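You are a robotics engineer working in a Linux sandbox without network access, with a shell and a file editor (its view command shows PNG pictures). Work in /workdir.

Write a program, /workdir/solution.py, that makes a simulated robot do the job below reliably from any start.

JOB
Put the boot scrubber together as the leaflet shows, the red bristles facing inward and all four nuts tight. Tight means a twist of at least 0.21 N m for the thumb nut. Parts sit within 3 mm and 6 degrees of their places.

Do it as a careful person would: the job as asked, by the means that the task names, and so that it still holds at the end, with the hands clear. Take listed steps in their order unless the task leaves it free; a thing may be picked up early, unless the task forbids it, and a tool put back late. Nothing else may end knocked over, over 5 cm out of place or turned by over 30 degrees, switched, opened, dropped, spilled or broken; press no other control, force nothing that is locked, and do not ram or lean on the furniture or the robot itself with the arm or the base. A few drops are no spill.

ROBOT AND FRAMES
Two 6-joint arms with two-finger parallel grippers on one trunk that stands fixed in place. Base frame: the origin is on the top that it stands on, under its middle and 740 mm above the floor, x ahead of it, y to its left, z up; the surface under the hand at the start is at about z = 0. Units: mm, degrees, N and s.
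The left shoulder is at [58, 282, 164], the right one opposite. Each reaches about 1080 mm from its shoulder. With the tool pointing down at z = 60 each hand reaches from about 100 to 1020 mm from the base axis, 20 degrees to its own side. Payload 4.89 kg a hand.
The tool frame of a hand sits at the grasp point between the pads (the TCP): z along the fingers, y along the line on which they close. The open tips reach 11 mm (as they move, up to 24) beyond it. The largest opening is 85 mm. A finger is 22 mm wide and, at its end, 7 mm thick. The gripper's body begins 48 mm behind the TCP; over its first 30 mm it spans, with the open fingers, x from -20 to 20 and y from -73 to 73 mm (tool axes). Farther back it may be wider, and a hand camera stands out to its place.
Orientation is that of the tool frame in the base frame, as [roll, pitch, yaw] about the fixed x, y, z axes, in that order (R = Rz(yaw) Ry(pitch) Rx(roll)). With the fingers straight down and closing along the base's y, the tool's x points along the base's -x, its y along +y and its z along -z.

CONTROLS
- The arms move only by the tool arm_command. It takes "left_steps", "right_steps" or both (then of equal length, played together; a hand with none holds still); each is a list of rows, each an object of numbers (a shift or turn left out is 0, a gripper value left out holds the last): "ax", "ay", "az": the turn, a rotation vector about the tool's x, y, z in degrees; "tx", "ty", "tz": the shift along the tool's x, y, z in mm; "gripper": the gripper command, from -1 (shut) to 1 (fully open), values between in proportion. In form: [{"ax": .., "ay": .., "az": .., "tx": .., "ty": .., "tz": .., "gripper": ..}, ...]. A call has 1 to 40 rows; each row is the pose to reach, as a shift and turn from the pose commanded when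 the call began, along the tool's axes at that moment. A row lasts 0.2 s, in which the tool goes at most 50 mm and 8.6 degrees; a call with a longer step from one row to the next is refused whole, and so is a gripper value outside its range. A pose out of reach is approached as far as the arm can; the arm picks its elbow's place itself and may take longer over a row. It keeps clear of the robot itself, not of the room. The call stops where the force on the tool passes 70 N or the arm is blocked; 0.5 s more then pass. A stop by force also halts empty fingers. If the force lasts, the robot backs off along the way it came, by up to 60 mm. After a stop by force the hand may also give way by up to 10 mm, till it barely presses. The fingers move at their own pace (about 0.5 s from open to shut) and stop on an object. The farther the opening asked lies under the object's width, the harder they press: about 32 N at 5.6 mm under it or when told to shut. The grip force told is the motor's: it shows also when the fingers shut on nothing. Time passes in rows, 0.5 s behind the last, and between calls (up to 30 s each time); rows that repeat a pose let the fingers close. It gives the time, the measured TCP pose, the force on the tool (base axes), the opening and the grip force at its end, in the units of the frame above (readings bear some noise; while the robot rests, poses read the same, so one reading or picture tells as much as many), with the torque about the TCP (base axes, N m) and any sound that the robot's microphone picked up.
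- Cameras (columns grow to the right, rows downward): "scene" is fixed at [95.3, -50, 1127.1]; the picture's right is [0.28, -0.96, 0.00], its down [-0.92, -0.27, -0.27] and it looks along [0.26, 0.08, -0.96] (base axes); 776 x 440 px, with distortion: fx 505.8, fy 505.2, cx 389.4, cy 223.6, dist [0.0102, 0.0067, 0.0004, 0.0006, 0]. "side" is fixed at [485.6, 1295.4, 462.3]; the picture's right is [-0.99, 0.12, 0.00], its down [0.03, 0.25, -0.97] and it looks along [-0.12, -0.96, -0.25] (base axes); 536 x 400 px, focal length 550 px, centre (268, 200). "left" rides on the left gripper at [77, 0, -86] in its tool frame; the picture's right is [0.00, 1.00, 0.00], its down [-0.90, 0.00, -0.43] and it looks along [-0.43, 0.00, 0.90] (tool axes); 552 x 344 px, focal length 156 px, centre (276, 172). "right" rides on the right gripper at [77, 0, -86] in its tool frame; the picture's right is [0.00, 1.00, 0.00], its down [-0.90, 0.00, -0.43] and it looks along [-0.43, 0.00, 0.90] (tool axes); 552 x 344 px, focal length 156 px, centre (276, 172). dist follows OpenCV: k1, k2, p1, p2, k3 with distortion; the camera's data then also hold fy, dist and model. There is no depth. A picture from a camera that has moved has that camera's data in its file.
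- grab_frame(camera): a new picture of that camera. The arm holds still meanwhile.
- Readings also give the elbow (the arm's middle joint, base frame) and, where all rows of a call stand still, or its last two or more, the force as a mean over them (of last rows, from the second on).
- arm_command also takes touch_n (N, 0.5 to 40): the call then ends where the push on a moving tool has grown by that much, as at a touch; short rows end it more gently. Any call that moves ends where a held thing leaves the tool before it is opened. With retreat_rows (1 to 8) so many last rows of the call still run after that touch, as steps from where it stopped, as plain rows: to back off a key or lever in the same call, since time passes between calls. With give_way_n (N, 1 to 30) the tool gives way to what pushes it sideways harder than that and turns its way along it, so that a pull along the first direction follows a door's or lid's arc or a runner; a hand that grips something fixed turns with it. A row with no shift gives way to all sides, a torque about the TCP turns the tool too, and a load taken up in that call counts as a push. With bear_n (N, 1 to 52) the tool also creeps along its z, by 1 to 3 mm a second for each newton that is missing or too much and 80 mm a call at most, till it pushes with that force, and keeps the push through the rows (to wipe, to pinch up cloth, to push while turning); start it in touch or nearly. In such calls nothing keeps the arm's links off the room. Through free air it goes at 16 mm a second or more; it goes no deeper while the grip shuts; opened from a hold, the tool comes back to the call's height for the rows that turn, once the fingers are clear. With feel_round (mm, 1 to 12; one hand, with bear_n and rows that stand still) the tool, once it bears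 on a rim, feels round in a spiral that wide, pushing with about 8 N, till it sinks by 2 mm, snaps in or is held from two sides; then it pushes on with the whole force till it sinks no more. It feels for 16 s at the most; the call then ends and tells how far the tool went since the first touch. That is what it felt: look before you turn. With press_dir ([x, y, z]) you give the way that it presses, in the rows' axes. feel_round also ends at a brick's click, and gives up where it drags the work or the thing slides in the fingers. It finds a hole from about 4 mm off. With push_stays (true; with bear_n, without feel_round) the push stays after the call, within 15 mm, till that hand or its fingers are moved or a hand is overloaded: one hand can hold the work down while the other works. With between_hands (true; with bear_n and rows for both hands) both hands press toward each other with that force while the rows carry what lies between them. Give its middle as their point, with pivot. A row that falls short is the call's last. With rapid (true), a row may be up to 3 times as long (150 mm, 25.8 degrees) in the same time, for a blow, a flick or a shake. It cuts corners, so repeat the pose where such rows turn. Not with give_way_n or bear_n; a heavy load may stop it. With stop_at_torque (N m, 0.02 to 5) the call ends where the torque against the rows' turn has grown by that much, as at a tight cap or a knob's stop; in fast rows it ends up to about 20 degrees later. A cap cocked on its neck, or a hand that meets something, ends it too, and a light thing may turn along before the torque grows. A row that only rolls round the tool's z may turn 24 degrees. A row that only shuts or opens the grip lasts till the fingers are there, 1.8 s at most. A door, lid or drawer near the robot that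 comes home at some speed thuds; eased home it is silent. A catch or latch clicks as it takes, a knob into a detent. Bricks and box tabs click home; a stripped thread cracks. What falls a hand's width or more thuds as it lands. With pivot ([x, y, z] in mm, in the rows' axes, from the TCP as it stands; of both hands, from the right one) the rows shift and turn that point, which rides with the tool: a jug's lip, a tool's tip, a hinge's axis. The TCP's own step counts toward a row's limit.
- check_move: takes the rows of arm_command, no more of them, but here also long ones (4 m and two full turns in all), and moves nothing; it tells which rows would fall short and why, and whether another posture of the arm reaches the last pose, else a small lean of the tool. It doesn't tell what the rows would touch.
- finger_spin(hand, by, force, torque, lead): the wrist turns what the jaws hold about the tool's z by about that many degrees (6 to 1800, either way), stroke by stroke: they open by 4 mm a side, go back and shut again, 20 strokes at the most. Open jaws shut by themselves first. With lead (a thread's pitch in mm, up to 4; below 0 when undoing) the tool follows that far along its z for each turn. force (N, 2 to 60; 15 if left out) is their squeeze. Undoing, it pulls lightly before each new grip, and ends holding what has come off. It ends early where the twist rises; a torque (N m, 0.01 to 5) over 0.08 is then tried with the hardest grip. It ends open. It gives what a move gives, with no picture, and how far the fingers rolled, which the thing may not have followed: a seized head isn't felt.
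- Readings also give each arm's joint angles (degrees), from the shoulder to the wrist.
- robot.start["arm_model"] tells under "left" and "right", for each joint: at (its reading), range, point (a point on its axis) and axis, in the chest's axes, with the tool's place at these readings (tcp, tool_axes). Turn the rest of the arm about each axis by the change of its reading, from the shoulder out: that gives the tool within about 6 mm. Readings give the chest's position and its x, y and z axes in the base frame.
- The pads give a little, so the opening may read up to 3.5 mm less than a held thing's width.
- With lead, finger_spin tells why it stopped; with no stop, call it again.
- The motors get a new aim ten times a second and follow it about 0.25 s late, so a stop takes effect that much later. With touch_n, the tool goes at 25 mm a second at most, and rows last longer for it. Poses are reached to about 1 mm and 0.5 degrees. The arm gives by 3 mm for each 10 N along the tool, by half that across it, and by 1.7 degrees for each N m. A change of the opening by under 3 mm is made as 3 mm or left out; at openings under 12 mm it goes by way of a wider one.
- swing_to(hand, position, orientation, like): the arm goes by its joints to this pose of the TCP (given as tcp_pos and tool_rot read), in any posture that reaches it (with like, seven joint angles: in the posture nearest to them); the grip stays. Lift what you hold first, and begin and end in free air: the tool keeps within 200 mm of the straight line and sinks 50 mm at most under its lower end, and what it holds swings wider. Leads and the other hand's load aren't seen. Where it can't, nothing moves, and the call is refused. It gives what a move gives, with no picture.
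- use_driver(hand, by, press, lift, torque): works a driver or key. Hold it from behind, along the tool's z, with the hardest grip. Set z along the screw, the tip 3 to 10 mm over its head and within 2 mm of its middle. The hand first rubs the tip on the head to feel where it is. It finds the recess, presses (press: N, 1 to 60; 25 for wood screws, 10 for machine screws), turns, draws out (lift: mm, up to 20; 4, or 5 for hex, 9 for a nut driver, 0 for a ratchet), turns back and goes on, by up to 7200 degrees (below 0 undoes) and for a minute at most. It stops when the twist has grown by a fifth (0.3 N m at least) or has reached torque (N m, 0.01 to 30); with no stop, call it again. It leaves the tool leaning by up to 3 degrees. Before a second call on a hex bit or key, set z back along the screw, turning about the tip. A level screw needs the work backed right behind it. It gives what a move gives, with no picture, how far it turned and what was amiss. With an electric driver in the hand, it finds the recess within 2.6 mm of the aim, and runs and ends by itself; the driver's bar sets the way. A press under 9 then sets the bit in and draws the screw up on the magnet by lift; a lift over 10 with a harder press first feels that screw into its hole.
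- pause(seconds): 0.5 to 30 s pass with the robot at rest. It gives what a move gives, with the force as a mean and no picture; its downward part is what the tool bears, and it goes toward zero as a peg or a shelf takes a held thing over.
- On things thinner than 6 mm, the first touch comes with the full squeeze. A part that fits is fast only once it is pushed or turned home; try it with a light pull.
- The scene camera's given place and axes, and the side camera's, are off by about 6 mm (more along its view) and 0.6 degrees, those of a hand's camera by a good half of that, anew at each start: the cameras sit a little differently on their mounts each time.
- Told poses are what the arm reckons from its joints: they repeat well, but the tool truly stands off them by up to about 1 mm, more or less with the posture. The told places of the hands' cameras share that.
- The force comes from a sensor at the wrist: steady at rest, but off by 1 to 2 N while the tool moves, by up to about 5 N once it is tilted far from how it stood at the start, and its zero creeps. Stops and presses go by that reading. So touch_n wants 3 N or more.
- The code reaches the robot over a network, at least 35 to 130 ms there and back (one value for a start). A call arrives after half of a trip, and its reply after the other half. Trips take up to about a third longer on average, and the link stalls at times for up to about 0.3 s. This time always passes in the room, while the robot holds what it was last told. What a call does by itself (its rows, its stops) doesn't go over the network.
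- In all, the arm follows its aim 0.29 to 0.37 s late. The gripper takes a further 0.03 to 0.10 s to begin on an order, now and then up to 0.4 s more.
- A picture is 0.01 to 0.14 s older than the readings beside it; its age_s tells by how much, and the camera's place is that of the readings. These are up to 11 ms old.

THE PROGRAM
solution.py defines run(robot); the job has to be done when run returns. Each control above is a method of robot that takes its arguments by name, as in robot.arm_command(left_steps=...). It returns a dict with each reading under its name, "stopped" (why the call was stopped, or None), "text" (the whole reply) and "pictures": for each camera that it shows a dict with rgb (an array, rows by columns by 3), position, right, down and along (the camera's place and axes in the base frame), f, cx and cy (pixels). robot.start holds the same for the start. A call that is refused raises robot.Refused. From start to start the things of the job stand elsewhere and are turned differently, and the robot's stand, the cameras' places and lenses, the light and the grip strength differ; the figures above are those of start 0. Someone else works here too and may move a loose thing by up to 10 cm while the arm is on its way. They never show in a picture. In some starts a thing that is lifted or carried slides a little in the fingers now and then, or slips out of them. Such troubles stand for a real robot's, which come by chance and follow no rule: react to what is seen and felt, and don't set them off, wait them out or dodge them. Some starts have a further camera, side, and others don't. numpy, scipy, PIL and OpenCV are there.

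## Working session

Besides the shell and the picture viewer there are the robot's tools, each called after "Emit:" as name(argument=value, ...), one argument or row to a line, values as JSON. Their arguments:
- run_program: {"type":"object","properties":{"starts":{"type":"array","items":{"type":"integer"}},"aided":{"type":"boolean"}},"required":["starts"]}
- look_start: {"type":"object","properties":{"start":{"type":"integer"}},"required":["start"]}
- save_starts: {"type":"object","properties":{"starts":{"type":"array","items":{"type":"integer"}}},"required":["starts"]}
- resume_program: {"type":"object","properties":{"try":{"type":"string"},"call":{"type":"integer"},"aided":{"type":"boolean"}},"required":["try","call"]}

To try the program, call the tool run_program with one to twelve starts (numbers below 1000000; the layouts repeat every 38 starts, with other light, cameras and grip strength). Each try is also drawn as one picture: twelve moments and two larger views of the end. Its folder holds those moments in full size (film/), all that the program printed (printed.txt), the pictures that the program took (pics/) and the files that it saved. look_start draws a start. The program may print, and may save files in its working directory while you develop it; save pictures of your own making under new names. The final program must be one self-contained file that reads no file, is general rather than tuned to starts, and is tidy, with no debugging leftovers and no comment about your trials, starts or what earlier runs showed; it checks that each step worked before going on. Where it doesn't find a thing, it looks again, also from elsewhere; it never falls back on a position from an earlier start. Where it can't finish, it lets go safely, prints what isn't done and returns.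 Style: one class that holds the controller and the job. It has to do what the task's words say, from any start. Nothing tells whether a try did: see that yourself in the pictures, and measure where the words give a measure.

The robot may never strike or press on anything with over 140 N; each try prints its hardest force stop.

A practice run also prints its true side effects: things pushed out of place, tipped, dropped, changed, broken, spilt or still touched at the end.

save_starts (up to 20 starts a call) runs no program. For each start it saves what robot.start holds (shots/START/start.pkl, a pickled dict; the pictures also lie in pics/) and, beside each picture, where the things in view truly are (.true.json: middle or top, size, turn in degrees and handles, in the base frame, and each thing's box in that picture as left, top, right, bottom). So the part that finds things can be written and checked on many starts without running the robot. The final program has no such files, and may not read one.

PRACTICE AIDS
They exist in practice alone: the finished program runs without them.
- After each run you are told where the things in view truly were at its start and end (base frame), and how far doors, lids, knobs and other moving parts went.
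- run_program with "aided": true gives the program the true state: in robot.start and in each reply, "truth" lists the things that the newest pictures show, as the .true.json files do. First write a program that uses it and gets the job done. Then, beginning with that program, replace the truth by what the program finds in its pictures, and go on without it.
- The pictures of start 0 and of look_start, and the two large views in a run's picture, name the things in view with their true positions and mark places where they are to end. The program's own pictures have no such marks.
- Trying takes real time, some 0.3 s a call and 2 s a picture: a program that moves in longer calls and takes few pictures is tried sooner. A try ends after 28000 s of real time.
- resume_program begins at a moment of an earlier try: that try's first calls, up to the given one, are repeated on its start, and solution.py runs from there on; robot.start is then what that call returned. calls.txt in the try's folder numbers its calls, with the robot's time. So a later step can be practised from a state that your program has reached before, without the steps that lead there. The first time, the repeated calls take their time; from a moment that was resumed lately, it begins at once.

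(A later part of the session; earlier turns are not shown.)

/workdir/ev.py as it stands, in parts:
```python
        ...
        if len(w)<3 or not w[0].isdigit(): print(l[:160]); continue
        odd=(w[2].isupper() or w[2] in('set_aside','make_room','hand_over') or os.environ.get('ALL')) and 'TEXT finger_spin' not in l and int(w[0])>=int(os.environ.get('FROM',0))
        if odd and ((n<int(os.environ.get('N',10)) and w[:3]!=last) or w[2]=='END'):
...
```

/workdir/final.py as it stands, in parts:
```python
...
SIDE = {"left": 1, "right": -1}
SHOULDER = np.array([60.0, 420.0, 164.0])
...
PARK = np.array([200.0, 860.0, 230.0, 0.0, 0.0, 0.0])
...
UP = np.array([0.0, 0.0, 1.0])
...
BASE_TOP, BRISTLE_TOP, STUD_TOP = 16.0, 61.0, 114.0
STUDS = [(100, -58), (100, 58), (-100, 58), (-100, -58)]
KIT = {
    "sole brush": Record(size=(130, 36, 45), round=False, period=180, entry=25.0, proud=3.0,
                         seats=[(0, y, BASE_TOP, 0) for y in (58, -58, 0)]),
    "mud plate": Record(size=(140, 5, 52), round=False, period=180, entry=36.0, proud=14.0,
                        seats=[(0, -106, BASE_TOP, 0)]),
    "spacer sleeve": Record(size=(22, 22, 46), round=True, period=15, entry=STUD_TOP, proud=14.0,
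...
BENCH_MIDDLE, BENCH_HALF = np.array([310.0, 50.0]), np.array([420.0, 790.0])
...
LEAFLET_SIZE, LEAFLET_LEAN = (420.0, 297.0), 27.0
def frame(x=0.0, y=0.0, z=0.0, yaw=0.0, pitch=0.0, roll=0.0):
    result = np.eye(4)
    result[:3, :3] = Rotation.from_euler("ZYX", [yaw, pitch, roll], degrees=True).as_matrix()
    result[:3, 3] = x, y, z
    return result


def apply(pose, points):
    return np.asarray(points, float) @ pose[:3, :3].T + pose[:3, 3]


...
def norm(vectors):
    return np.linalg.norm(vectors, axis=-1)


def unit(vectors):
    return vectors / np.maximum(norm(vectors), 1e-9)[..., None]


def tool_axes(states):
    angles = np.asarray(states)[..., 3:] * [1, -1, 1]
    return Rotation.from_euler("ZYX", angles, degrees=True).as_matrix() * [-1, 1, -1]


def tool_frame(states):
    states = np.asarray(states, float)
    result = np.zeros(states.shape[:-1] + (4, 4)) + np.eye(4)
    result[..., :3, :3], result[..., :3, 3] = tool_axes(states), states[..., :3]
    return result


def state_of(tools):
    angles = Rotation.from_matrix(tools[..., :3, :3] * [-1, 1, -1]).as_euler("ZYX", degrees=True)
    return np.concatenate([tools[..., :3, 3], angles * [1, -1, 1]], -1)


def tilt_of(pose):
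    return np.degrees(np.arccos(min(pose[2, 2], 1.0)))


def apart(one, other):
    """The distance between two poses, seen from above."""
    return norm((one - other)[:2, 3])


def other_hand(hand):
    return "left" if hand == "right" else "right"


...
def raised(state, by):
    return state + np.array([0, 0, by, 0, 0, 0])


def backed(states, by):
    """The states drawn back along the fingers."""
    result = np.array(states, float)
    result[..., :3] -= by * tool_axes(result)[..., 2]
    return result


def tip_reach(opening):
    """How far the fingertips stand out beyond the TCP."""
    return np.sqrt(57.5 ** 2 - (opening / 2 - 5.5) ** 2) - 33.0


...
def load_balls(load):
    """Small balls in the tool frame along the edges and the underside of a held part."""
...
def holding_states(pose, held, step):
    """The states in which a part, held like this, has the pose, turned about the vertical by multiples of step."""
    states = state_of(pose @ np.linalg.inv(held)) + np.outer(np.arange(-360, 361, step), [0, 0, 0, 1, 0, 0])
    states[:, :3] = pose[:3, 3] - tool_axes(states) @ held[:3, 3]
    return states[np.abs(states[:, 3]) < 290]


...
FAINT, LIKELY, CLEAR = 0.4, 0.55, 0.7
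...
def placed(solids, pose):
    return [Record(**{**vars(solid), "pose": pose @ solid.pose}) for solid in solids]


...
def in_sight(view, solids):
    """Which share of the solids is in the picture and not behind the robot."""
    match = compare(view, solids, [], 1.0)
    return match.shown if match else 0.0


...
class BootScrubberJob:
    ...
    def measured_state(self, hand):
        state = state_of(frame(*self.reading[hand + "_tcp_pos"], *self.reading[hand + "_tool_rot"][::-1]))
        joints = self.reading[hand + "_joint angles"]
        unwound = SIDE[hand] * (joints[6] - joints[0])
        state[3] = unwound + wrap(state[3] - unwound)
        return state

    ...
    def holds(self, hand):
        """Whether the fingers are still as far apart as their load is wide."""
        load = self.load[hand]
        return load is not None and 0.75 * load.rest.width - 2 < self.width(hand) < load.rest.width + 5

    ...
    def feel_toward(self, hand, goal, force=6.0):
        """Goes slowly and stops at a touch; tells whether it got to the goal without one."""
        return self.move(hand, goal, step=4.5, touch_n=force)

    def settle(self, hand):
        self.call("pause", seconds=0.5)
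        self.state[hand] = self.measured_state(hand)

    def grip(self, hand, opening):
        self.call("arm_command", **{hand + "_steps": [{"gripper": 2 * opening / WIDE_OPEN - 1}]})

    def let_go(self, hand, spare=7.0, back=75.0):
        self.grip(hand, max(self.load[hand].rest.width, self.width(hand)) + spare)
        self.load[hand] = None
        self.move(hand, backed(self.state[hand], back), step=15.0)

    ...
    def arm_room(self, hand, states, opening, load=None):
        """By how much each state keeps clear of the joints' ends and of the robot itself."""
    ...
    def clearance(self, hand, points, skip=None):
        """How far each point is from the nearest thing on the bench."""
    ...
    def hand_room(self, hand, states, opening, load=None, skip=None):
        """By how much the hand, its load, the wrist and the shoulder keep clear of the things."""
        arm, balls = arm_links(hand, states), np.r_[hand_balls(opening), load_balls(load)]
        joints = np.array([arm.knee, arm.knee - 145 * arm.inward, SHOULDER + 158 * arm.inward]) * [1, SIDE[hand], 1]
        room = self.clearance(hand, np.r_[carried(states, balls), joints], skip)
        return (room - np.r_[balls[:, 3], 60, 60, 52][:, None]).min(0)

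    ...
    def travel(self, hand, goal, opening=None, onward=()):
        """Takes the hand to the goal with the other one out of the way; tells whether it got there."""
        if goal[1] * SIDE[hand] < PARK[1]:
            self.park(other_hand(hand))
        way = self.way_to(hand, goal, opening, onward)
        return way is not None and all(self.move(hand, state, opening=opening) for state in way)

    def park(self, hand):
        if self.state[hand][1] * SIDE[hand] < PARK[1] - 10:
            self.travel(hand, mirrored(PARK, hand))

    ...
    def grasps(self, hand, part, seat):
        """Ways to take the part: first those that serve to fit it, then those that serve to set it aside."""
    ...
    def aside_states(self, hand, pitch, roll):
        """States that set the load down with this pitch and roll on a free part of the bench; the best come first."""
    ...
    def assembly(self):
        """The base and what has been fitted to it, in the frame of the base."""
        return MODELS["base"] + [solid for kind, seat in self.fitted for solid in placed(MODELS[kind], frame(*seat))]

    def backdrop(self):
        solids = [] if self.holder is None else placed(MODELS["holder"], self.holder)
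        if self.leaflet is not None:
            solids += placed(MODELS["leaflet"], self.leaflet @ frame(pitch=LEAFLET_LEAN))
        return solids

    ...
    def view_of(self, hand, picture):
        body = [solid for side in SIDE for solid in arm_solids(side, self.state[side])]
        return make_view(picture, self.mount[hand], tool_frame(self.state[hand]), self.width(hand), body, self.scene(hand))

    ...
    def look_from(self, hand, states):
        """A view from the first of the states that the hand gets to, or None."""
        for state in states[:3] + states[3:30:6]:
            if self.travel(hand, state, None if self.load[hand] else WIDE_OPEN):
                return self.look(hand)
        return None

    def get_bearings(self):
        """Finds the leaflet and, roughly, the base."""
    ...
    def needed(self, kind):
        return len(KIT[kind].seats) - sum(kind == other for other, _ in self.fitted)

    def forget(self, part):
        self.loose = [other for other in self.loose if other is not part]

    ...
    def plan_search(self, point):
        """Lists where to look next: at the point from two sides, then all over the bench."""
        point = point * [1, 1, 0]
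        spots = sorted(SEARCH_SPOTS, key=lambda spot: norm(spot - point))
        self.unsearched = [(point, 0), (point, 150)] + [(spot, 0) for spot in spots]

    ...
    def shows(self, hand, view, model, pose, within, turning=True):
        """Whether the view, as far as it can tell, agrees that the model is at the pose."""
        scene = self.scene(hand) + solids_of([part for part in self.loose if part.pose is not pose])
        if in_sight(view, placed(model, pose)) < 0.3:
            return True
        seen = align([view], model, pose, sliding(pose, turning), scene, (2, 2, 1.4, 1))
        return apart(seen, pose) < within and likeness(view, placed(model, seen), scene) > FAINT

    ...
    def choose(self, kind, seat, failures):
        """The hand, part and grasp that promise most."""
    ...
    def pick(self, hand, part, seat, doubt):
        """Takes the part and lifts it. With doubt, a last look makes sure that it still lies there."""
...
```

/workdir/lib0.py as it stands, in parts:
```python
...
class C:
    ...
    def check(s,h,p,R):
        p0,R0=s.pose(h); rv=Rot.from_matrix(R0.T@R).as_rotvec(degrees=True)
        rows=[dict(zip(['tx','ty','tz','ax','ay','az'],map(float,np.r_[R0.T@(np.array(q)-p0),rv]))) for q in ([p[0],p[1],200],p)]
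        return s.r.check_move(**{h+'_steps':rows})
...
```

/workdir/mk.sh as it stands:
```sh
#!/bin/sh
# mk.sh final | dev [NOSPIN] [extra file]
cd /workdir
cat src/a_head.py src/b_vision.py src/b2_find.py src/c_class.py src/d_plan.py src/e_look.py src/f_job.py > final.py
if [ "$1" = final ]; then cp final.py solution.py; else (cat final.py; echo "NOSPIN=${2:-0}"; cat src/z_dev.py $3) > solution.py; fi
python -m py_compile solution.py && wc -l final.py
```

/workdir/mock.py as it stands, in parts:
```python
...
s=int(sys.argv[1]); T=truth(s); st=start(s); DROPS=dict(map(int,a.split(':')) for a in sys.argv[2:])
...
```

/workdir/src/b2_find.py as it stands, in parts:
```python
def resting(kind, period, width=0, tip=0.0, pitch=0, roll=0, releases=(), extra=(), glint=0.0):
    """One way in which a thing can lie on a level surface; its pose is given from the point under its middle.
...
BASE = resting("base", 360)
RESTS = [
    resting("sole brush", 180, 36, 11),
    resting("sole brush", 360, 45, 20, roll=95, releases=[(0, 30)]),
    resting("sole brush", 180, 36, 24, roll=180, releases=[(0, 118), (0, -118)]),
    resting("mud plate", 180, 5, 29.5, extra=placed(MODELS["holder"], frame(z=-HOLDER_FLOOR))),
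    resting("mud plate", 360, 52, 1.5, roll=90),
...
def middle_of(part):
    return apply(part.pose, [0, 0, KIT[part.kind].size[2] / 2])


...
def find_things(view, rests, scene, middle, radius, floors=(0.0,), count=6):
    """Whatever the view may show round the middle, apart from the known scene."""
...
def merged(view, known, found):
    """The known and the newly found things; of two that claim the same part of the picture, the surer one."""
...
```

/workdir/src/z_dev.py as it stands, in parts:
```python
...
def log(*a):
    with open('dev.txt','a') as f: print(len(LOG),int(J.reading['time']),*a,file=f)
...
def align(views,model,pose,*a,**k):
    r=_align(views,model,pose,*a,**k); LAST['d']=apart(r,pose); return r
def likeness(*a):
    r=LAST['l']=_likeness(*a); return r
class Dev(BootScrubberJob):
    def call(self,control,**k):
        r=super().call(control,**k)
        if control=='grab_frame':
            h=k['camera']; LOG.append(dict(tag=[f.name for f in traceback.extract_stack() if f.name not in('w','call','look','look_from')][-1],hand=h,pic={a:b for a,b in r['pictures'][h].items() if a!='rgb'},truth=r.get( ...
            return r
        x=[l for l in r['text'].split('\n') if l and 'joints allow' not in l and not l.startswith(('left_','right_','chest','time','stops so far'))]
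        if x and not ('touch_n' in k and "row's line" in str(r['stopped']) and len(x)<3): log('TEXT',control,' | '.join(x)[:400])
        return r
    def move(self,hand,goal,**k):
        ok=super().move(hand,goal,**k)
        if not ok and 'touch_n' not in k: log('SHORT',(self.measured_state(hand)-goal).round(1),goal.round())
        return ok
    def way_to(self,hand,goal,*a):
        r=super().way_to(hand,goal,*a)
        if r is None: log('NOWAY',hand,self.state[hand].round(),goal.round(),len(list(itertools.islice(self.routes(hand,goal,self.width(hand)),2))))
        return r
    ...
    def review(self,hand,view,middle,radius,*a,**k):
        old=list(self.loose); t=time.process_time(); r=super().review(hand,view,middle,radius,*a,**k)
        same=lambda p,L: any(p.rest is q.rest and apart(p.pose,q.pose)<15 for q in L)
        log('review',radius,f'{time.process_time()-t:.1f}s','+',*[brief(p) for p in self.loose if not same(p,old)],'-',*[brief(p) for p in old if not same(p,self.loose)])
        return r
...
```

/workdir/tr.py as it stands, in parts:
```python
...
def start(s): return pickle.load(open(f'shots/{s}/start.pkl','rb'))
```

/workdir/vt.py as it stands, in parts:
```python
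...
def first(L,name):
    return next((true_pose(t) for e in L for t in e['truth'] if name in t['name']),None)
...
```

```bash
cd /workdir && cat > sub.py <<'E'
def sub(f,*pairs):
    f=f'/workdir/src/{f}.py'; s=open(f).read()
    for a,b in zip(pairs[::2],pairs[1::2]):
        if isinstance(a,tuple):
            i=s.index(a[0]); j=s.index(a[1],i) if a[1] else len(s); s=s[:i]+b+s[j:]
        else:
            assert s.count(a)==1,(s.count(a),a); s=s.replace(a,b)
    open(f,'w').write(s)
E
python - <<'E'
from sub import sub
sub('b2_find',
'resting("mud plate", 180, 5, 29.5, extra','resting("mud plate", 180, 5, 29.5, releases=[(0, 45), (0, -45)], extra',
'resting("mud plate", 360, 52, 1.5, roll=90)','resting("mud plate", 360, 52, 0.3, roll=90)',
('def grasp_states','    states = state_of(part.pose'),'''def upright(kind, pose):
    return Record(kind=kind, rest=next(rest for rest in RESTS if rest.kind == kind), pose=pose)


def grasp_states(part, leans=(0,), slides=(0,), lift=0):
    """Tool states that hold the part where it lies, with the fingers' lowest corners at the same height."""
    rest = part.rest
    local = np.array([[slide, 0, rest.tip + lift + 10 + 7 * np.sin(np.radians(abs(lean))), turn, lean, 0]
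                      for turn in range(0, 360, 15 if rest.period == 1 else 180) for lean in leans for slide in slides])
''',
'def solids_of(','''def floor_of(part):
    """The height of what the part lies on."""
    return (part.pose @ np.linalg.inv(part.rest.pose))[2, 3]


def solids_of(''',
'pose=pose, score=score))','pose=pose, score=score, stray=False))')
sub('c_class',
'''.as_rotvec(degrees=True)
''','''.as_rotvec(degrees=True)
        for before, turn in zip(turns, turns[1:]):
            turn[:] = min(turn, turn - 360 * unit(turn), key=lambda same: norm(same - before))
''',
'(12, LEAFLET_SIZE[0] + 10, LEAFLET_SIZE[1])','(16, LEAFLET_SIZE[0] + 20, LEAFLET_SIZE[1] + 15)',
'''        self.loose, self.fitted, self.vacant, self.unsearched = [], [], [], []
''','''        self.loose, self.fitted, self.vacant, self.unsearched = [], [], [], []
        self.knocks = 0
''',
'''        self.reading.update(reply)
''','''        self.reading.update(reply)
        self.knocks += any(words in str(reply.get("stopped")) for words in ("passed its limit", "was blocked"))
''',
'''        way = self.way_to(hand, goal, opening, onward)
        return way is not None and all(self.move(hand, state, opening=opening) for state in way)
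''','''        way = self.way_to(hand, goal, opening, onward)
        care = {"step": 5.0, "touch_n": 15} if self.knocks else {}
        return way is not None and all(self.move(hand, state, opening=opening, **care) for state in way)
''')
sub('d_plan',
('        rest = part.rest\n        slides','            merit, openings = self.rate'),'''        rest = part.rest
        standing = rest.upright and abs(floor_of(part)) < 0.01
        leans, slides = [-45, 45, *range(-50, 51, 10)], (0,) if KIT[part.kind].round else range(-57, 58, 19)
        for variety in [()] * int(standing) + [(leans, slides), (leans, slides, min(9, rest.size[2] - rest.tip - 9))]:
            states, plain = grasp_states(part, *variety), not variety
''',
'plain or rest.upright and part.kind','plain or standing and part.kind',
'''    def viewpoints(''','''    def free_direction(self, hand, part):
        """The shift along the bench that takes the part farthest from its neighbours and from the robot."""
        outline = apply(part.pose, load_balls(Record(kind=part.kind, held=np.eye(4)))[:, :3])
        shifts = np.array([frame(yaw=yaw)[:3, 0] * 70 for yaw in range(0, 360, 20)])
        passed = outline + np.linspace(shifts / 5, shifts, 5)[:, :, None]
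        ends = middle_of(part) + shifts
        merit = (np.minimum(self.clearance(hand, passed, part).min(-1), 30).mean(0)
                 + np.minimum(norm(np.abs(ends[:, :2]) - SHOULDER[:2]), 280) / 5 - norm(ends[:, :2] - BENCH_MIDDLE) / 30)
        return shifts[merit.argmax()]

    def viewpoints(''')
sub('e_look',
'''        views = [self.view_of(hand, pictures[hand]) for hand in SIDE]
        overview = self.view_of("left", pictures["scene"])
''','''        views = [self.view_of(hand, pictures[camera]) for hand, camera in [*zip(SIDE, SIDE), ("left", "scene")]]
''',
'''            bases = [base for view in [overview, *views]
                     for base in find_things(view, [BASE], self.backdrop(), BENCH_MIDDLE, 380, count=2) if base.score > LIKELY]
''','''            bases = [base for view in views for base in find_things(view, [BASE], self.backdrop(), BENCH_MIDDLE, 380, count=2)
                     if base.score > LIKELY]
''',
'sureness > 0.3','sureness > FAINT',
'np.median(scores) < FAINT','np.median(scores) < TRACE',
'scene, (4, 3, 2))\n        return apart(seen, base) < 6 and likeness(view, placed(self.assembly(), seen), scene) > FAINT','scene, (6, 5, 4, 3, 2))\n        return apart(seen, base) < 6 and likeness(view, placed(self.assembly(), seen), scene) > TRACE',
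('    def review(','    def plan_search'),'''    def review(self, hand, view, middle, radius, wanted=None, on_base=False):
        """Brings the loose parts up to date with the view round the middle.

        The wanted kind is looked for in every way that it can lie, and if need be on top of the base.
        """
        def close(part):
            return norm(middle_of(part) - view.told[:3, 3]) < 230

        def credible(part):
            if close(part):
                return part.score > LIKELY
            return part.score > 0.48 and not any(part.kind == old.kind and apart(part.pose, old.pose) < 20 for old in self.vacant)

        rests = [rest for rest in RESTS if self.needed(rest.kind) and (rest.upright or rest.kind == wanted)]
        for part in self.loose:
            if (close(part) and norm((middle_of(part) - middle)[:2]) < radius - 20 and not part.stray
                    and any(part.rest is rest for rest in rests) and in_sight(view, solids_of([part])) > 0.85):
                self.forget(part)
        scene, place = self.scene(hand), self.base[hand] @ np.linalg.inv(BASE.pose)
        found = find_things(view, rests, scene, middle, radius, count=radius // 55)
        if on_base and norm((place[:3, 3] - middle)[:2]) < radius + 120:
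            floors = {BASE_TOP + 5} | {seat[2] + KIT[kind].size[2] for kind, seat in self.fitted if "brush" in kind}
            found += [part for part in find_things(view, [rest for rest in rests if rest.kind == wanted], scene,
                                                   place[:3, 3], 180, floors, count=3)
                      if (np.abs(apply(np.linalg.inv(place), middle_of(part))) < BASE.size / 2 + [20, 20, 200]).all()]
        self.loose = merged(view, self.loose, [part for part in found if credible(part) and part.pose[0, 3] < self.leaflet[0, 3] + 180])

''',
('            if view:\n                self.review(hand, view, point, 240','    def shows('),'''            if view:
                known = [part for part in self.loose if not part.stray]
                self.review(hand, view, point, 240, kind, on_base=True)
                for part in self.loose:
                    part.stray = not any(part.rest is old.rest and apart(part.pose, old.pose) < 20 for old in known)
                views -= 1

    def inspect(self, hand, part, heading):
        """The part as a close look shows it, or None if it isn't there."""
        top = middle_of(part) + UP * part.rest.size[2] / 2
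        view = self.look_from(hand, self.viewpoints(hand, top, (135, 175, 225, 300), (35, 0, 77, 120), heading))
        if view is None:
            return None
        self.forget(part)
        self.review(hand, view, top, 170, part.kind, part.stray)
        again = [other for other in self.loose if other.kind == part.kind and norm((middle_of(other) - top)[:2]) < 35]
        if not again:
            self.vacant.append(part)
            self.plan_search(top)
            return None
        seen = min(again, key=lambda other: norm(middle_of(other) - top))
        seen.stray = part.stray
        if seen.stray:
            self.measure_tilt(hand, seen, view)
        return seen

    def measure_tilt(self, hand, part, view):
        """Finds out with a second view whether a fallen part lies on or against something."""
        other = self.look_from(hand, self.viewpoints(hand, middle_of(part), (160, 200, 250), (90, 50), self.state[hand][3] + 120))
        if other:
            scene = self.scene(hand) + solids_of([thing for thing in self.loose if thing is not part])
            pose = align([view, other], part.rest.model, part.pose, np.eye(6)[:5 if KIT[part.kind].round else 6], scene,
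                         (5, 4, 4, 3, 3, 2, 2, 1.4, 1.4, 1, 1))
            level, tilted = (sum(likeness(each, placed(part.rest.model, p), scene) for each in (view, other)) for p in (part.pose, pose))
            if tilted > level + 0.04 and (tilt_of(pose @ np.linalg.inv(part.pose)) > 8 or abs((pose - part.pose)[2, 3]) > 4):
                part.pose = pose

''')
sub('f_job',
('    def choose(','    def pick('),'''    def choose(self, kind, seat, failures):
        """The hand and part that promise most, and the heading to come with; what has fallen goes first."""
        options = []
        for part, hand in itertools.product(self.loose, SIDE):
            across = part.pose[1, 3] * SIDE[hand]
            if part.kind == kind and across > -260:
                grasp = next(self.grasps(hand, part, seat), Record(merit=-30, state=np.zeros(6)))
                worth = (grasp.merit + 400 * min(part.score, CLEAR) + 200 * part.stray + min(across, 0) / 4
                         - abs(self.state[hand][1]) / 25
                         - 70 * sum(hand == side and apart(part.pose, pose) < 20 for side, pose in failures))
                options.append((worth, hand, part, grasp.state[3]))
        if not options:
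            raise RuntimeError(f"a {kind} was not found")
        return max(options, key=lambda option: option[0])[1:]

    def drag(self, hand, point, shift, force, part=None):
        """Presses the shut fingertips on a thing at the point and slides it along by the shift."""
        states = backed([[*point, heading, lean, 0] for heading in range(-180, 181, 20) for lean in (0, -25, 25)], tip_reach(0))
        shift = np.r_[shift, 0, 0, 0]
        passed = [raised(states, 70)] + [raised(states + share * shift, 12) for share in (0, 0.5, 1)[:3 if part else 1]]
        room = np.min([np.minimum(self.arm_room(hand, s, 0), self.hand_room(hand, s, 0, skip=part)) for s in passed], axis=0)
        merit = np.minimum(room, 15) - np.abs(states[:, 4]) / 3 - np.abs(states[:, 3] - self.state[hand][3]) / 100
        for i in np.argsort(-merit)[:6]:
            if room[i] > 0 and self.travel(hand, raised(states[i], 70), 0.0, [states[i], states[i] + shift]):
                if not self.feel_toward(hand, raised(states[i], -15), 4.0):
                    self.move(hand, self.state[hand] + shift, step=4.0, bear_n=force)
                    self.state[hand] = self.measured_state(hand)
                self.move(hand, raised(self.state[hand], 70), step=20.0)
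                return

    def make_room(self):
        """Slides the base away from a shoulder that would strike a stud as it turns."""
        for hand in SIDE:
            base = self.base[hand]
            away = min(apply(base, [(x, y, 0) for x, y in STUDS]) - SHOULDER * [1, SIDE[hand], 0], key=norm)
            if norm(away) < SHOULDER_SWEEP - 15:
                shift = unit(away) * (SHOULDER_SWEEP - norm(away))
                self.drag(hand, apply(base, [0, -5, BASE_TOP]), shift, 25)
                self.base = dict.fromkeys(SIDE, frame(*shift) @ base)

''',
'''        if self.holds(hand):
            load.held = slip''','''        if self.holds(hand) and load.kind != "mud plate":
            load.held = slip''',
'"""Looks how far the load has slid in the fingers."""','"""Looks how far the load has slid in the fingers; the plate, seen edge on, doesn\'t show it."""',
'pose=pose, score=0.0))','pose=pose, score=0.0, stray=False))',
'''    def proudness(''','''    def hand_over(self, giver):
        """Passes the plate, which the giver holds by its edges, to the other hand; tells which hand has it then."""
        load, taker = self.load[giver], other_hand(giver)
        slide = np.linalg.inv(load.held)[0, 3]
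        options = []
        for x, roll in itertools.product((330, 270), (45, -45)):
            for offer in holding_states(frame(x, 0, 170, roll=roll), load.held, 15):
                plate = upright(load.kind, tool_frame(offer) @ load.held)
                inward, down = -tool_axes(offer)[1:, 2] * [SIDE[giver], 1]
                for take in grasp_states(plate, slides=[slide - np.copysign(55, slide)]) if min(inward, down) > 0.5 else []:
                    room = min(check(hand, state[None], 52)[0] for check in (self.arm_room, self.hand_room)
                               for hand, state in ((giver, offer), (taker, take)))
                    options.append((min(room, 40) + 20 * inward, room, offer, take, plate))
        for _, room, offer, take, plate in sorted(options, key=lambda option: -option[0])[:6]:
            if not (room > 10 and self.holds(giver) and self.travel(giver, offer)
                    and self.travel(taker, backed(take, 75), 25.0, [take])):
                continue
            self.settle(taker)
            held = np.linalg.inv(tool_frame(take)) @ plate.pose
            take[:3] += (self.measured_state(giver) - offer)[:3]
            if self.feel_toward(taker, take, 4.0):
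                self.grip(taker, 0)
                self.load[taker] = Record(kind=load.kind, rest=plate.rest, held=held, direct=True)
                if self.holds(taker):
                    self.let_go(giver)
                    return taker
                self.let_go(taker)
            self.move(taker, backed(take, 75))
            self.park(taker)
        return giver

    def proudness(''',
'''        nut = Record(rest=next(rest for rest in RESTS if rest.kind == "thumb nut"), pose=np.eye(4))
        held = np.linalg.inv(tool_frame(grasp_states(nut, [0])[0]))
''','''        held = np.linalg.inv(tool_frame(grasp_states(upright("thumb nut", frame()))[0]))
''',
('            hand, part, grasp = self.choose','            if self.load[hand].direct'),'''            hand, part, heading = self.choose(kind, seat, failures)
            seen = self.inspect(hand, part, heading)
            tried = seen and any(apart(seen.pose, pose) < 3 for _, pose in failures)
            if not (seen and self.pick(hand, seen, seat, doubt=not tried)):
                failures.append((hand, (seen or part).pose))
                if tried:
                    shift = self.free_direction(hand, seen)
                    self.drag(hand, middle_of(seen) + UP * seen.rest.size[2] / 2, shift, 6, seen)
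                    seen.pose = frame(*shift) @ seen.pose
                continue
            if kind == "mud plate" and not seen.rest.upright:
                hand = self.hand_over(hand)
''',
'''            self.get_bearings()
''','''            self.get_bearings()
            self.make_room()
''')
sub('c_class','if goal[1] * SIDE[hand] < PARK[1]:','if goal[1] * SIDE[hand] < PARK[1] and not self.load[other_hand(hand)]:')
sub('b_vision','FAINT, LIKELY, CLEAR = 0.4, 0.55, 0.7','TRACE, FAINT, LIKELY, CLEAR = 0.22, 0.4, 0.55, 0.7')
sub('a_head','SHOULDER = np.array([60.0, 420.0, 164.0])','SHOULDER, SHOULDER_SWEEP = np.array([60.0, 420.0, 164.0]), 232.0')
sub('z_dev',"make_room hand_over'","drag hand_over measure_tilt'","if name=='inspect' and r: return","if name=='measure_tilt': return f'tilt {tilt_of(a[1].pose):.0f}'\n        if name=='inspect' and r: return")
E
sed -i "s/'make_room','hand_over'/'drag','hand_over'/" ev.py
cat > src/x_drop.py <<'E'

# deliberate drops, to practise the recovery. PLAN: start's left hand x -> list of (index of the part, where)
_insert=Dev.insert
def insert(self,hand,seat):
    key=int(round(self.robot.start['left_tcp_pos'][0])); plan=PLAN.get(key,[]); rng=np.random.default_rng(key+len(self.fitted))
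    if plan and plan[0][0]==len(self.fitted):
        where=plan.pop(0)[1]; L=self.load[hand]; s=self.state[hand].copy()
        if where=='base':
            s[:2]=apply(self.base[hand],[rng.uniform(-125,125),rng.uniform(-125,90),0])[:2]; s[2]+=65; s[3]=rng.uniform(-90,90); self.travel(hand,s)
        elif where=='free':
            s[:2]=self.aside_states(hand,0,0)[0][:2]; s[2]+=40; s[5]=8; self.travel(hand,s)
        else:
            s[2]-=15; s[5]=where; self.move(hand,s)
        self.grip(hand,L.rest.width+12); self.call('pause',seconds=1); log('DROPPED',L.kind,where,self.state[hand].round()); return False
    return _insert(self,hand,seat)
Dev.insert=insert
E
cat > plan.py <<'E'
import sys,pickle
P=eval(sys.argv[1]); K={int(round(pickle.load(open(f'shots/{s}/start.pkl','rb'))['left_tcp_pos'][0])):p for s,p in P.items()}; assert len(K)==len(P)
open('/tmp/plan.py','w').write(f'PLAN={K}\n'+open('src/x_drop.py').read()); print(list(P))
E
./mk.sh dev 0; (timeout 560 python mock.py 10 & timeout 560 python mock.py 4 4:4; wait); python ev.py m 10 4
```

```text
1323 final.py
Stopped: a sole brush would not go into its place. Not fitted: 3 x sole brush, 1 x mud plate, 4 x spacer sleeve, 2 x side brush, 4 x thumb nut.
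== m10
0 14 drag L [205.4 155.1 16 ] [22.6 -35.1 0 ] 25 -> None
20 84 NOWAY L [250 265 153 144] [329 624 92 131] 0
20 84 INSPECT L <sol0 [357 592 22] 131 0.99> 130.91 -> None
20 84 NOWAY L [250 265 153 144] [329 624 92 131] 0
20 84 INSPECT L <sol0 [357 592 22] 131 0.99> 130.91 -> None
20 84 NOWAY L [250 265 153 144] [283 468 93 94] 0
20 84 INSPECT L <sol0 [286 426 22] 94 0.99> 93.92 -> None
20 84 NOWAY L [250 265 153 144] [128 650 92 110] 0
20 84 INSPECT L <sol0 [155 578 22] 125 0.99> 125.21 -> None
20 84 NOWAY L [250 265 153 144] [329 624 92 131] 0
20 84 END 0 cpu 278
== m4
34 125 set_aside L -> True
37 133 SHORT [0 0 -25 0] [370 400 104 -90]
37 133 INSERT L (0,0)
43 162 set_aside L -> True
92 403 set_aside R -> True
101 447 set_aside R -> True
110 490 set_aside R -> True
115 516 END 14 cpu 145
```

```bash
cd /workdir && ls && cat mk.sh && wc -l src/* && cat src/a_head.py
```

```text
__pycache__
cal0.pkl
cal9.pkl
ev.py
final.py
g1.py
g2.py
g3.py
g4.py
geo.py
kin0.py
lib0.py
mk.sh
mock.py
mont.py
old
pics
plan.py
runs
shots
solution.py
src
start0
sub.py
t1.py
t10.py
t11.py
t12.py
t2.py
t3.py
t4.py
t5.py
t6.py
t7.py
t8.py
t9.py
tplan.py
tr.py
v
vt.py
#!/bin/sh
# mk.sh final | dev [NOSPIN] [extra file]
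cd /workdir
cat src/a_head.py src/b_vision.py src/b2_find.py src/c_class.py src/d_plan.py src/e_look.py src/f_job.py > final.py
if [ "$1" = final ]; then cp final.py solution.py; else (cat final.py; echo "NOSPIN=${2:-0}"; cat src/z_dev.py $3) > solution.py; fi
python -m py_compile solution.py && wc -l final.py
  213 src/a_head.py
  181 src/b2_find.py
  242 src/b_vision.py
  178 src/c_class.py
  102 src/d_plan.py
   91 src/e_job0.py
  169 src/e_look.py
  238 src/f_job.py
   16 src/x_drop.py
   82 src/z_dev.py
   23 src/z_dev0.py
 1535 total
"""Assembles the boot scrubber: sole brushes, mud plate, sleeves, side brushes, thumb nuts.

A tool "state" is [x, y, z, heading, lean, roll]; with the three angles at 0 the fingers point
down and the hand camera is on the robot's side. A "frame" is a 4 x 4 pose. A part's frame has
its origin in the middle of its underside, x along its length and z up. Units: mm, degrees, N.
"""
import itertools
from types import SimpleNamespace as Record

import cv2
import numpy as np
from scipy import ndimage
from scipy.optimize import least_squares
from scipy.spatial.transform import Rotation

# The robot. The right arm is the mirror image of the left one.
SIDE = {"left": 1, "right": -1}
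SHOULDER, SHOULDER_SWEEP = np.array([60.0, 420.0, 164.0]), 232.0
UPPER_ARM, FOREARM, WRIST_OFFSET, WRIST_LINK, HAND_LENGTH = 425.0, 392.0, 134.0, 100.0, 242.0
CAMERA = np.array([77.0, 0.0, -86.0])
PARK = np.array([200.0, 860.0, 230.0, 0.0, 0.0, 0.0])
LOOKOUTS = np.array([[350, 620, 260, -90, 0, 0], [380, 370, 260, -90, 0, 0], [330, 100, 260, -90, 0, 0]], float)
WIDE_OPEN = 85.0
OVER_PARTS, OVER_STUDS, SAG, HOVER = 66.0, 132.0, 13.0, 22.0
UP = np.array([0.0, 0.0, 1.0])

# The kit, in the leaflet's order. size: the part's box; seats: x, y, z and turn in the frame of the
# base, whose origin is under the middle pocket; period: the turn after which it fits again; entry: the
# height of its underside where it first meets the base; proud: how high it may seem to sit when it is in.
BASE_TOP, BRISTLE_TOP, STUD_TOP = 16.0, 61.0, 114.0
STUDS = [(100, -58), (100, 58), (-100, 58), (-100, -58)]
KIT = {
    "sole brush": Record(size=(130, 36, 45), round=False, period=180, entry=25.0, proud=3.0,
                         seats=[(0, y, BASE_TOP, 0) for y in (58, -58, 0)]),
    "mud plate": Record(size=(140, 5, 52), round=False, period=180, entry=36.0, proud=14.0,
                        seats=[(0, -106, BASE_TOP, 0)]),
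    "spacer sleeve": Record(size=(22, 22, 46), round=True, period=15, entry=STUD_TOP, proud=14.0,
                            seats=[(x, y, BASE_TOP, 0) for x, y in STUDS]),
    "side brush": Record(size=(160, 54, 36), round=False, period=360, entry=STUD_TOP, proud=4.0,
                         seats=[(87, 0, 62, 90), (-87, 0, 62, -90)]),
    "thumb nut": Record(size=(33, 33, 19), round=True, period=15, entry=STUD_TOP, proud=3.0,
                        seats=[(x, y, 105.5, 0) for x, y in STUDS]),
}
HOLDER_FLOOR = 6.0
BENCH_MIDDLE, BENCH_HALF = np.array([310.0, 50.0]), np.array([420.0, 790.0])
SEARCH_SPOTS = np.array(list(itertools.product((110, 340, 560), (-640, -430, -220, 0, 220, 430, 640), [0])), float)
NUT_PITCH, NUT_RUN, NUT_TORQUE = 1.25, 7.5, 0.36
LEAFLET_SIZE, LEAFLET_LEAN = (420.0, 297.0), 27.0


def frame(x=0.0, y=0.0, z=0.0, yaw=0.0, pitch=0.0, roll=0.0):
    result = np.eye(4)
    result[:3, :3] = Rotation.from_euler("ZYX", [yaw, pitch, roll], degrees=True).as_matrix()
    result[:3, 3] = x, y, z
    return result


def apply(pose, points):
    return np.asarray(points, float) @ pose[:3, :3].T + pose[:3, 3]


def yaw_of(pose):
    return np.degrees(np.arctan2(pose[1, 0], pose[0, 0]))


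def wrap(angle, period=360.0):
    return (angle + period / 2) % period - period / 2


def norm(vectors):
    return np.linalg.norm(vectors, axis=-1)


def unit(vectors):
    return vectors / np.maximum(norm(vectors), 1e-9)[..., None]


def tool_axes(states):
    angles = np.asarray(states)[..., 3:] * [1, -1, 1]
    return Rotation.from_euler("ZYX", angles, degrees=True).as_matrix() * [-1, 1, -1]


def tool_frame(states):
    states = np.asarray(states, float)
    result = np.zeros(states.shape[:-1] + (4, 4)) + np.eye(4)
    result[..., :3, :3], result[..., :3, 3] = tool_axes(states), states[..., :3]
    return result


def state_of(tools):
    angles = Rotation.from_matrix(tools[..., :3, :3] * [-1, 1, -1]).as_euler("ZYX", degrees=True)
    return np.concatenate([tools[..., :3, 3], angles * [1, -1, 1]], -1)


def tilt_of(pose):
    return np.degrees(np.arccos(min(pose[2, 2], 1.0)))


def apart(one, other):
    """The distance between two poses, seen from above."""
    return norm((one - other)[:2, 3])


def other_hand(hand):
    return "left" if hand == "right" else "right"


def mirrored(states, hand):
    side = SIDE[hand]
    return np.asarray(states, float) * [1, side, 1, side, 1, side]


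def raised(state, by):
    return state + np.array([0, 0, by, 0, 0, 0])


def backed(states, by):
    """The states drawn back along the fingers."""
    result = np.array(states, float)
    result[..., :3] -= by * tool_axes(result)[..., 2]
    return result


def tip_reach(opening):
    """How far the fingertips stand out beyond the TCP."""
    return np.sqrt(57.5 ** 2 - (opening / 2 - 5.5) ** 2) - 33.0


def hand_balls(opening):
    """Balls (x, y, z, radius) in the tool frame that cover the fingers, gripper, camera and wrist."""
    half, tip = opening / 2, tip_reach(opening)
    finger = [(half + 3.7, tip - 4, 4), (half + 3.7, tip - 13, 4), (half + 5, tip - 23, 5.5),
              (half + 9, tip - 34, 8), (half + 18, tip - 46, 10), (half + 22, tip - 58, 11), (half / 2 + 38, -70, 14)]
    balls = [(x, side * y, z, r) for y, z, r in finger for x in (-8, 0, 8) for side in (-1, 1)]
    balls += [(0, 0, z, 42) for z in (-100, -140, -190, -245)]
    balls += [(55, 0, -105, 14), (84, -8, -100, 20), (84, 8, -100, 20)]
    return np.array(balls, float)


def load_balls(load):
    """Small balls in the tool frame along the edges and the underside of a held part."""
    if load is None:
        return np.zeros((0, 4))
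    length, width, height = KIT[load.kind].size
    xs, ys = (np.linspace(2 - side / 2, side / 2 - 2, side // 12 + 2) for side in (length, width))
    points = [*itertools.product(xs, ys, [2]), *itertools.product(xs[[0, -1]], ys[[0, -1]], [height - 2])]
    return np.c_[apply(load.held, points), np.full(len(points), 2.0)]


def carried(states, balls):
    """Where the middle of each ball is in each state."""
    return states[:, :3] + np.einsum("nij,kj->kni", tool_axes(states), balls[:, :3])


def lowest(states, balls):
    return (carried(states, balls)[..., 2] - balls[:, 3:]).min(0)


def holding_states(pose, held, step):
    """The states in which a part, held like this, has the pose, turned about the vertical by multiples of step."""
    states = state_of(pose @ np.linalg.inv(held)) + np.outer(np.arange(-360, 361, step), [0, 0, 0, 1, 0, 0])
    states[:, :3] = pose[:3, 3] - tool_axes(states) @ held[:3, 3]
    return states[np.abs(states[:, 3]) < 290]


def segment_distance(points, start, end):
    along = end - start
    share = np.clip(((points - start) * along).sum(-1) / (along * along).sum(-1), 0, 1)
    return norm(points - start - share[..., None] * along)


def sampled(waypoints, step, turn):
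    """States along the waypoints, without the first, at most step mm and turn degrees apart."""
    states = []
    for a, b in zip(waypoints[:-1], waypoints[1:]):
        count = int(np.ceil(max(norm((b - a)[:3]) / step, np.abs(b - a)[3:].sum() / turn) - 1e-6))
        states += [a + (b - a) * (i + 1) / count for i in range(count)]
    return np.array(states or [waypoints[-1]])


def effort(waypoints):
    steps = np.diff(waypoints, axis=0)
    return (np.maximum(norm(steps[:, :3]), 5.6 * np.abs(steps[:, 3:]).sum(1)) + 0.2 * norm(steps[:, :3])).sum()


def arm_links(hand, states):
    """The arm's posture for each state, mirrored onto the left arm."""
    states = mirrored(states, hand)
    axes = tool_axes(states)
    wrist = states[:, :3] - HAND_LENGTH * axes[..., 2]
    out = wrist - SHOULDER
    radius = np.maximum(norm(out[:, :2]), WRIST_OFFSET)
    pan = np.arctan2(out[:, 1], out[:, 0]) + np.arcsin(WRIST_OFFSET / radius)
    ahead = np.c_[np.cos(pan), np.sin(pan), 0 * pan]
    inward = np.cross(ahead, UP)
    link = unit(np.cross(inward, axes[..., 2]))
    knee = wrist - WRIST_LINK * link
    far, high = ((knee - SHOULDER) * ahead).sum(1), knee[:, 2] - SHOULDER[2]
    bend = np.arccos(np.clip((far ** 2 + high ** 2 - UPPER_ARM ** 2 - FOREARM ** 2)
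                             / (2 * UPPER_ARM * FOREARM), -1, 1))
    lift = np.arctan2(far, high) - np.arctan2(FOREARM * np.sin(bend), UPPER_ARM + FOREARM * np.cos(bend))
    elbow = SHOULDER + UPPER_ARM * (np.sin(lift)[:, None] * ahead + np.cos(lift)[:, None] * UP)
    twist = np.degrees(np.arctan2(-(link * axes[..., 1]).sum(1), -(link * axes[..., 0]).sum(1)))
    unwound = states[:, 3] - np.degrees(pan)
    twist = unwound + wrap(twist - unwound)
    fixed = np.zeros_like(wrist)
    foot = fixed + SHOULDER * [1, 1, 0]
    trunk = [(foot, foot + 188 * UP, 65), (foot, foot + 34 * UP, 84),
             (fixed + SHOULDER, SHOULDER + 166 * inward, 61), (SHOULDER + 138 * inward, elbow + 138 * inward, 73),
             (fixed, fixed + 55 * UP, 38), (fixed + [-5, 0, 107], fixed + [-110, 0, 107], 20),
             (fixed + [-23, 0, 100], fixed + [-152, 0, 700], 22)]
    slack = np.min([170 - np.abs(twist), 3 * (159 - np.degrees(bend)), np.degrees(bend) - 12], axis=0)
    return Record(knee=knee, inward=inward, trunk=trunk, slack=slack)
```

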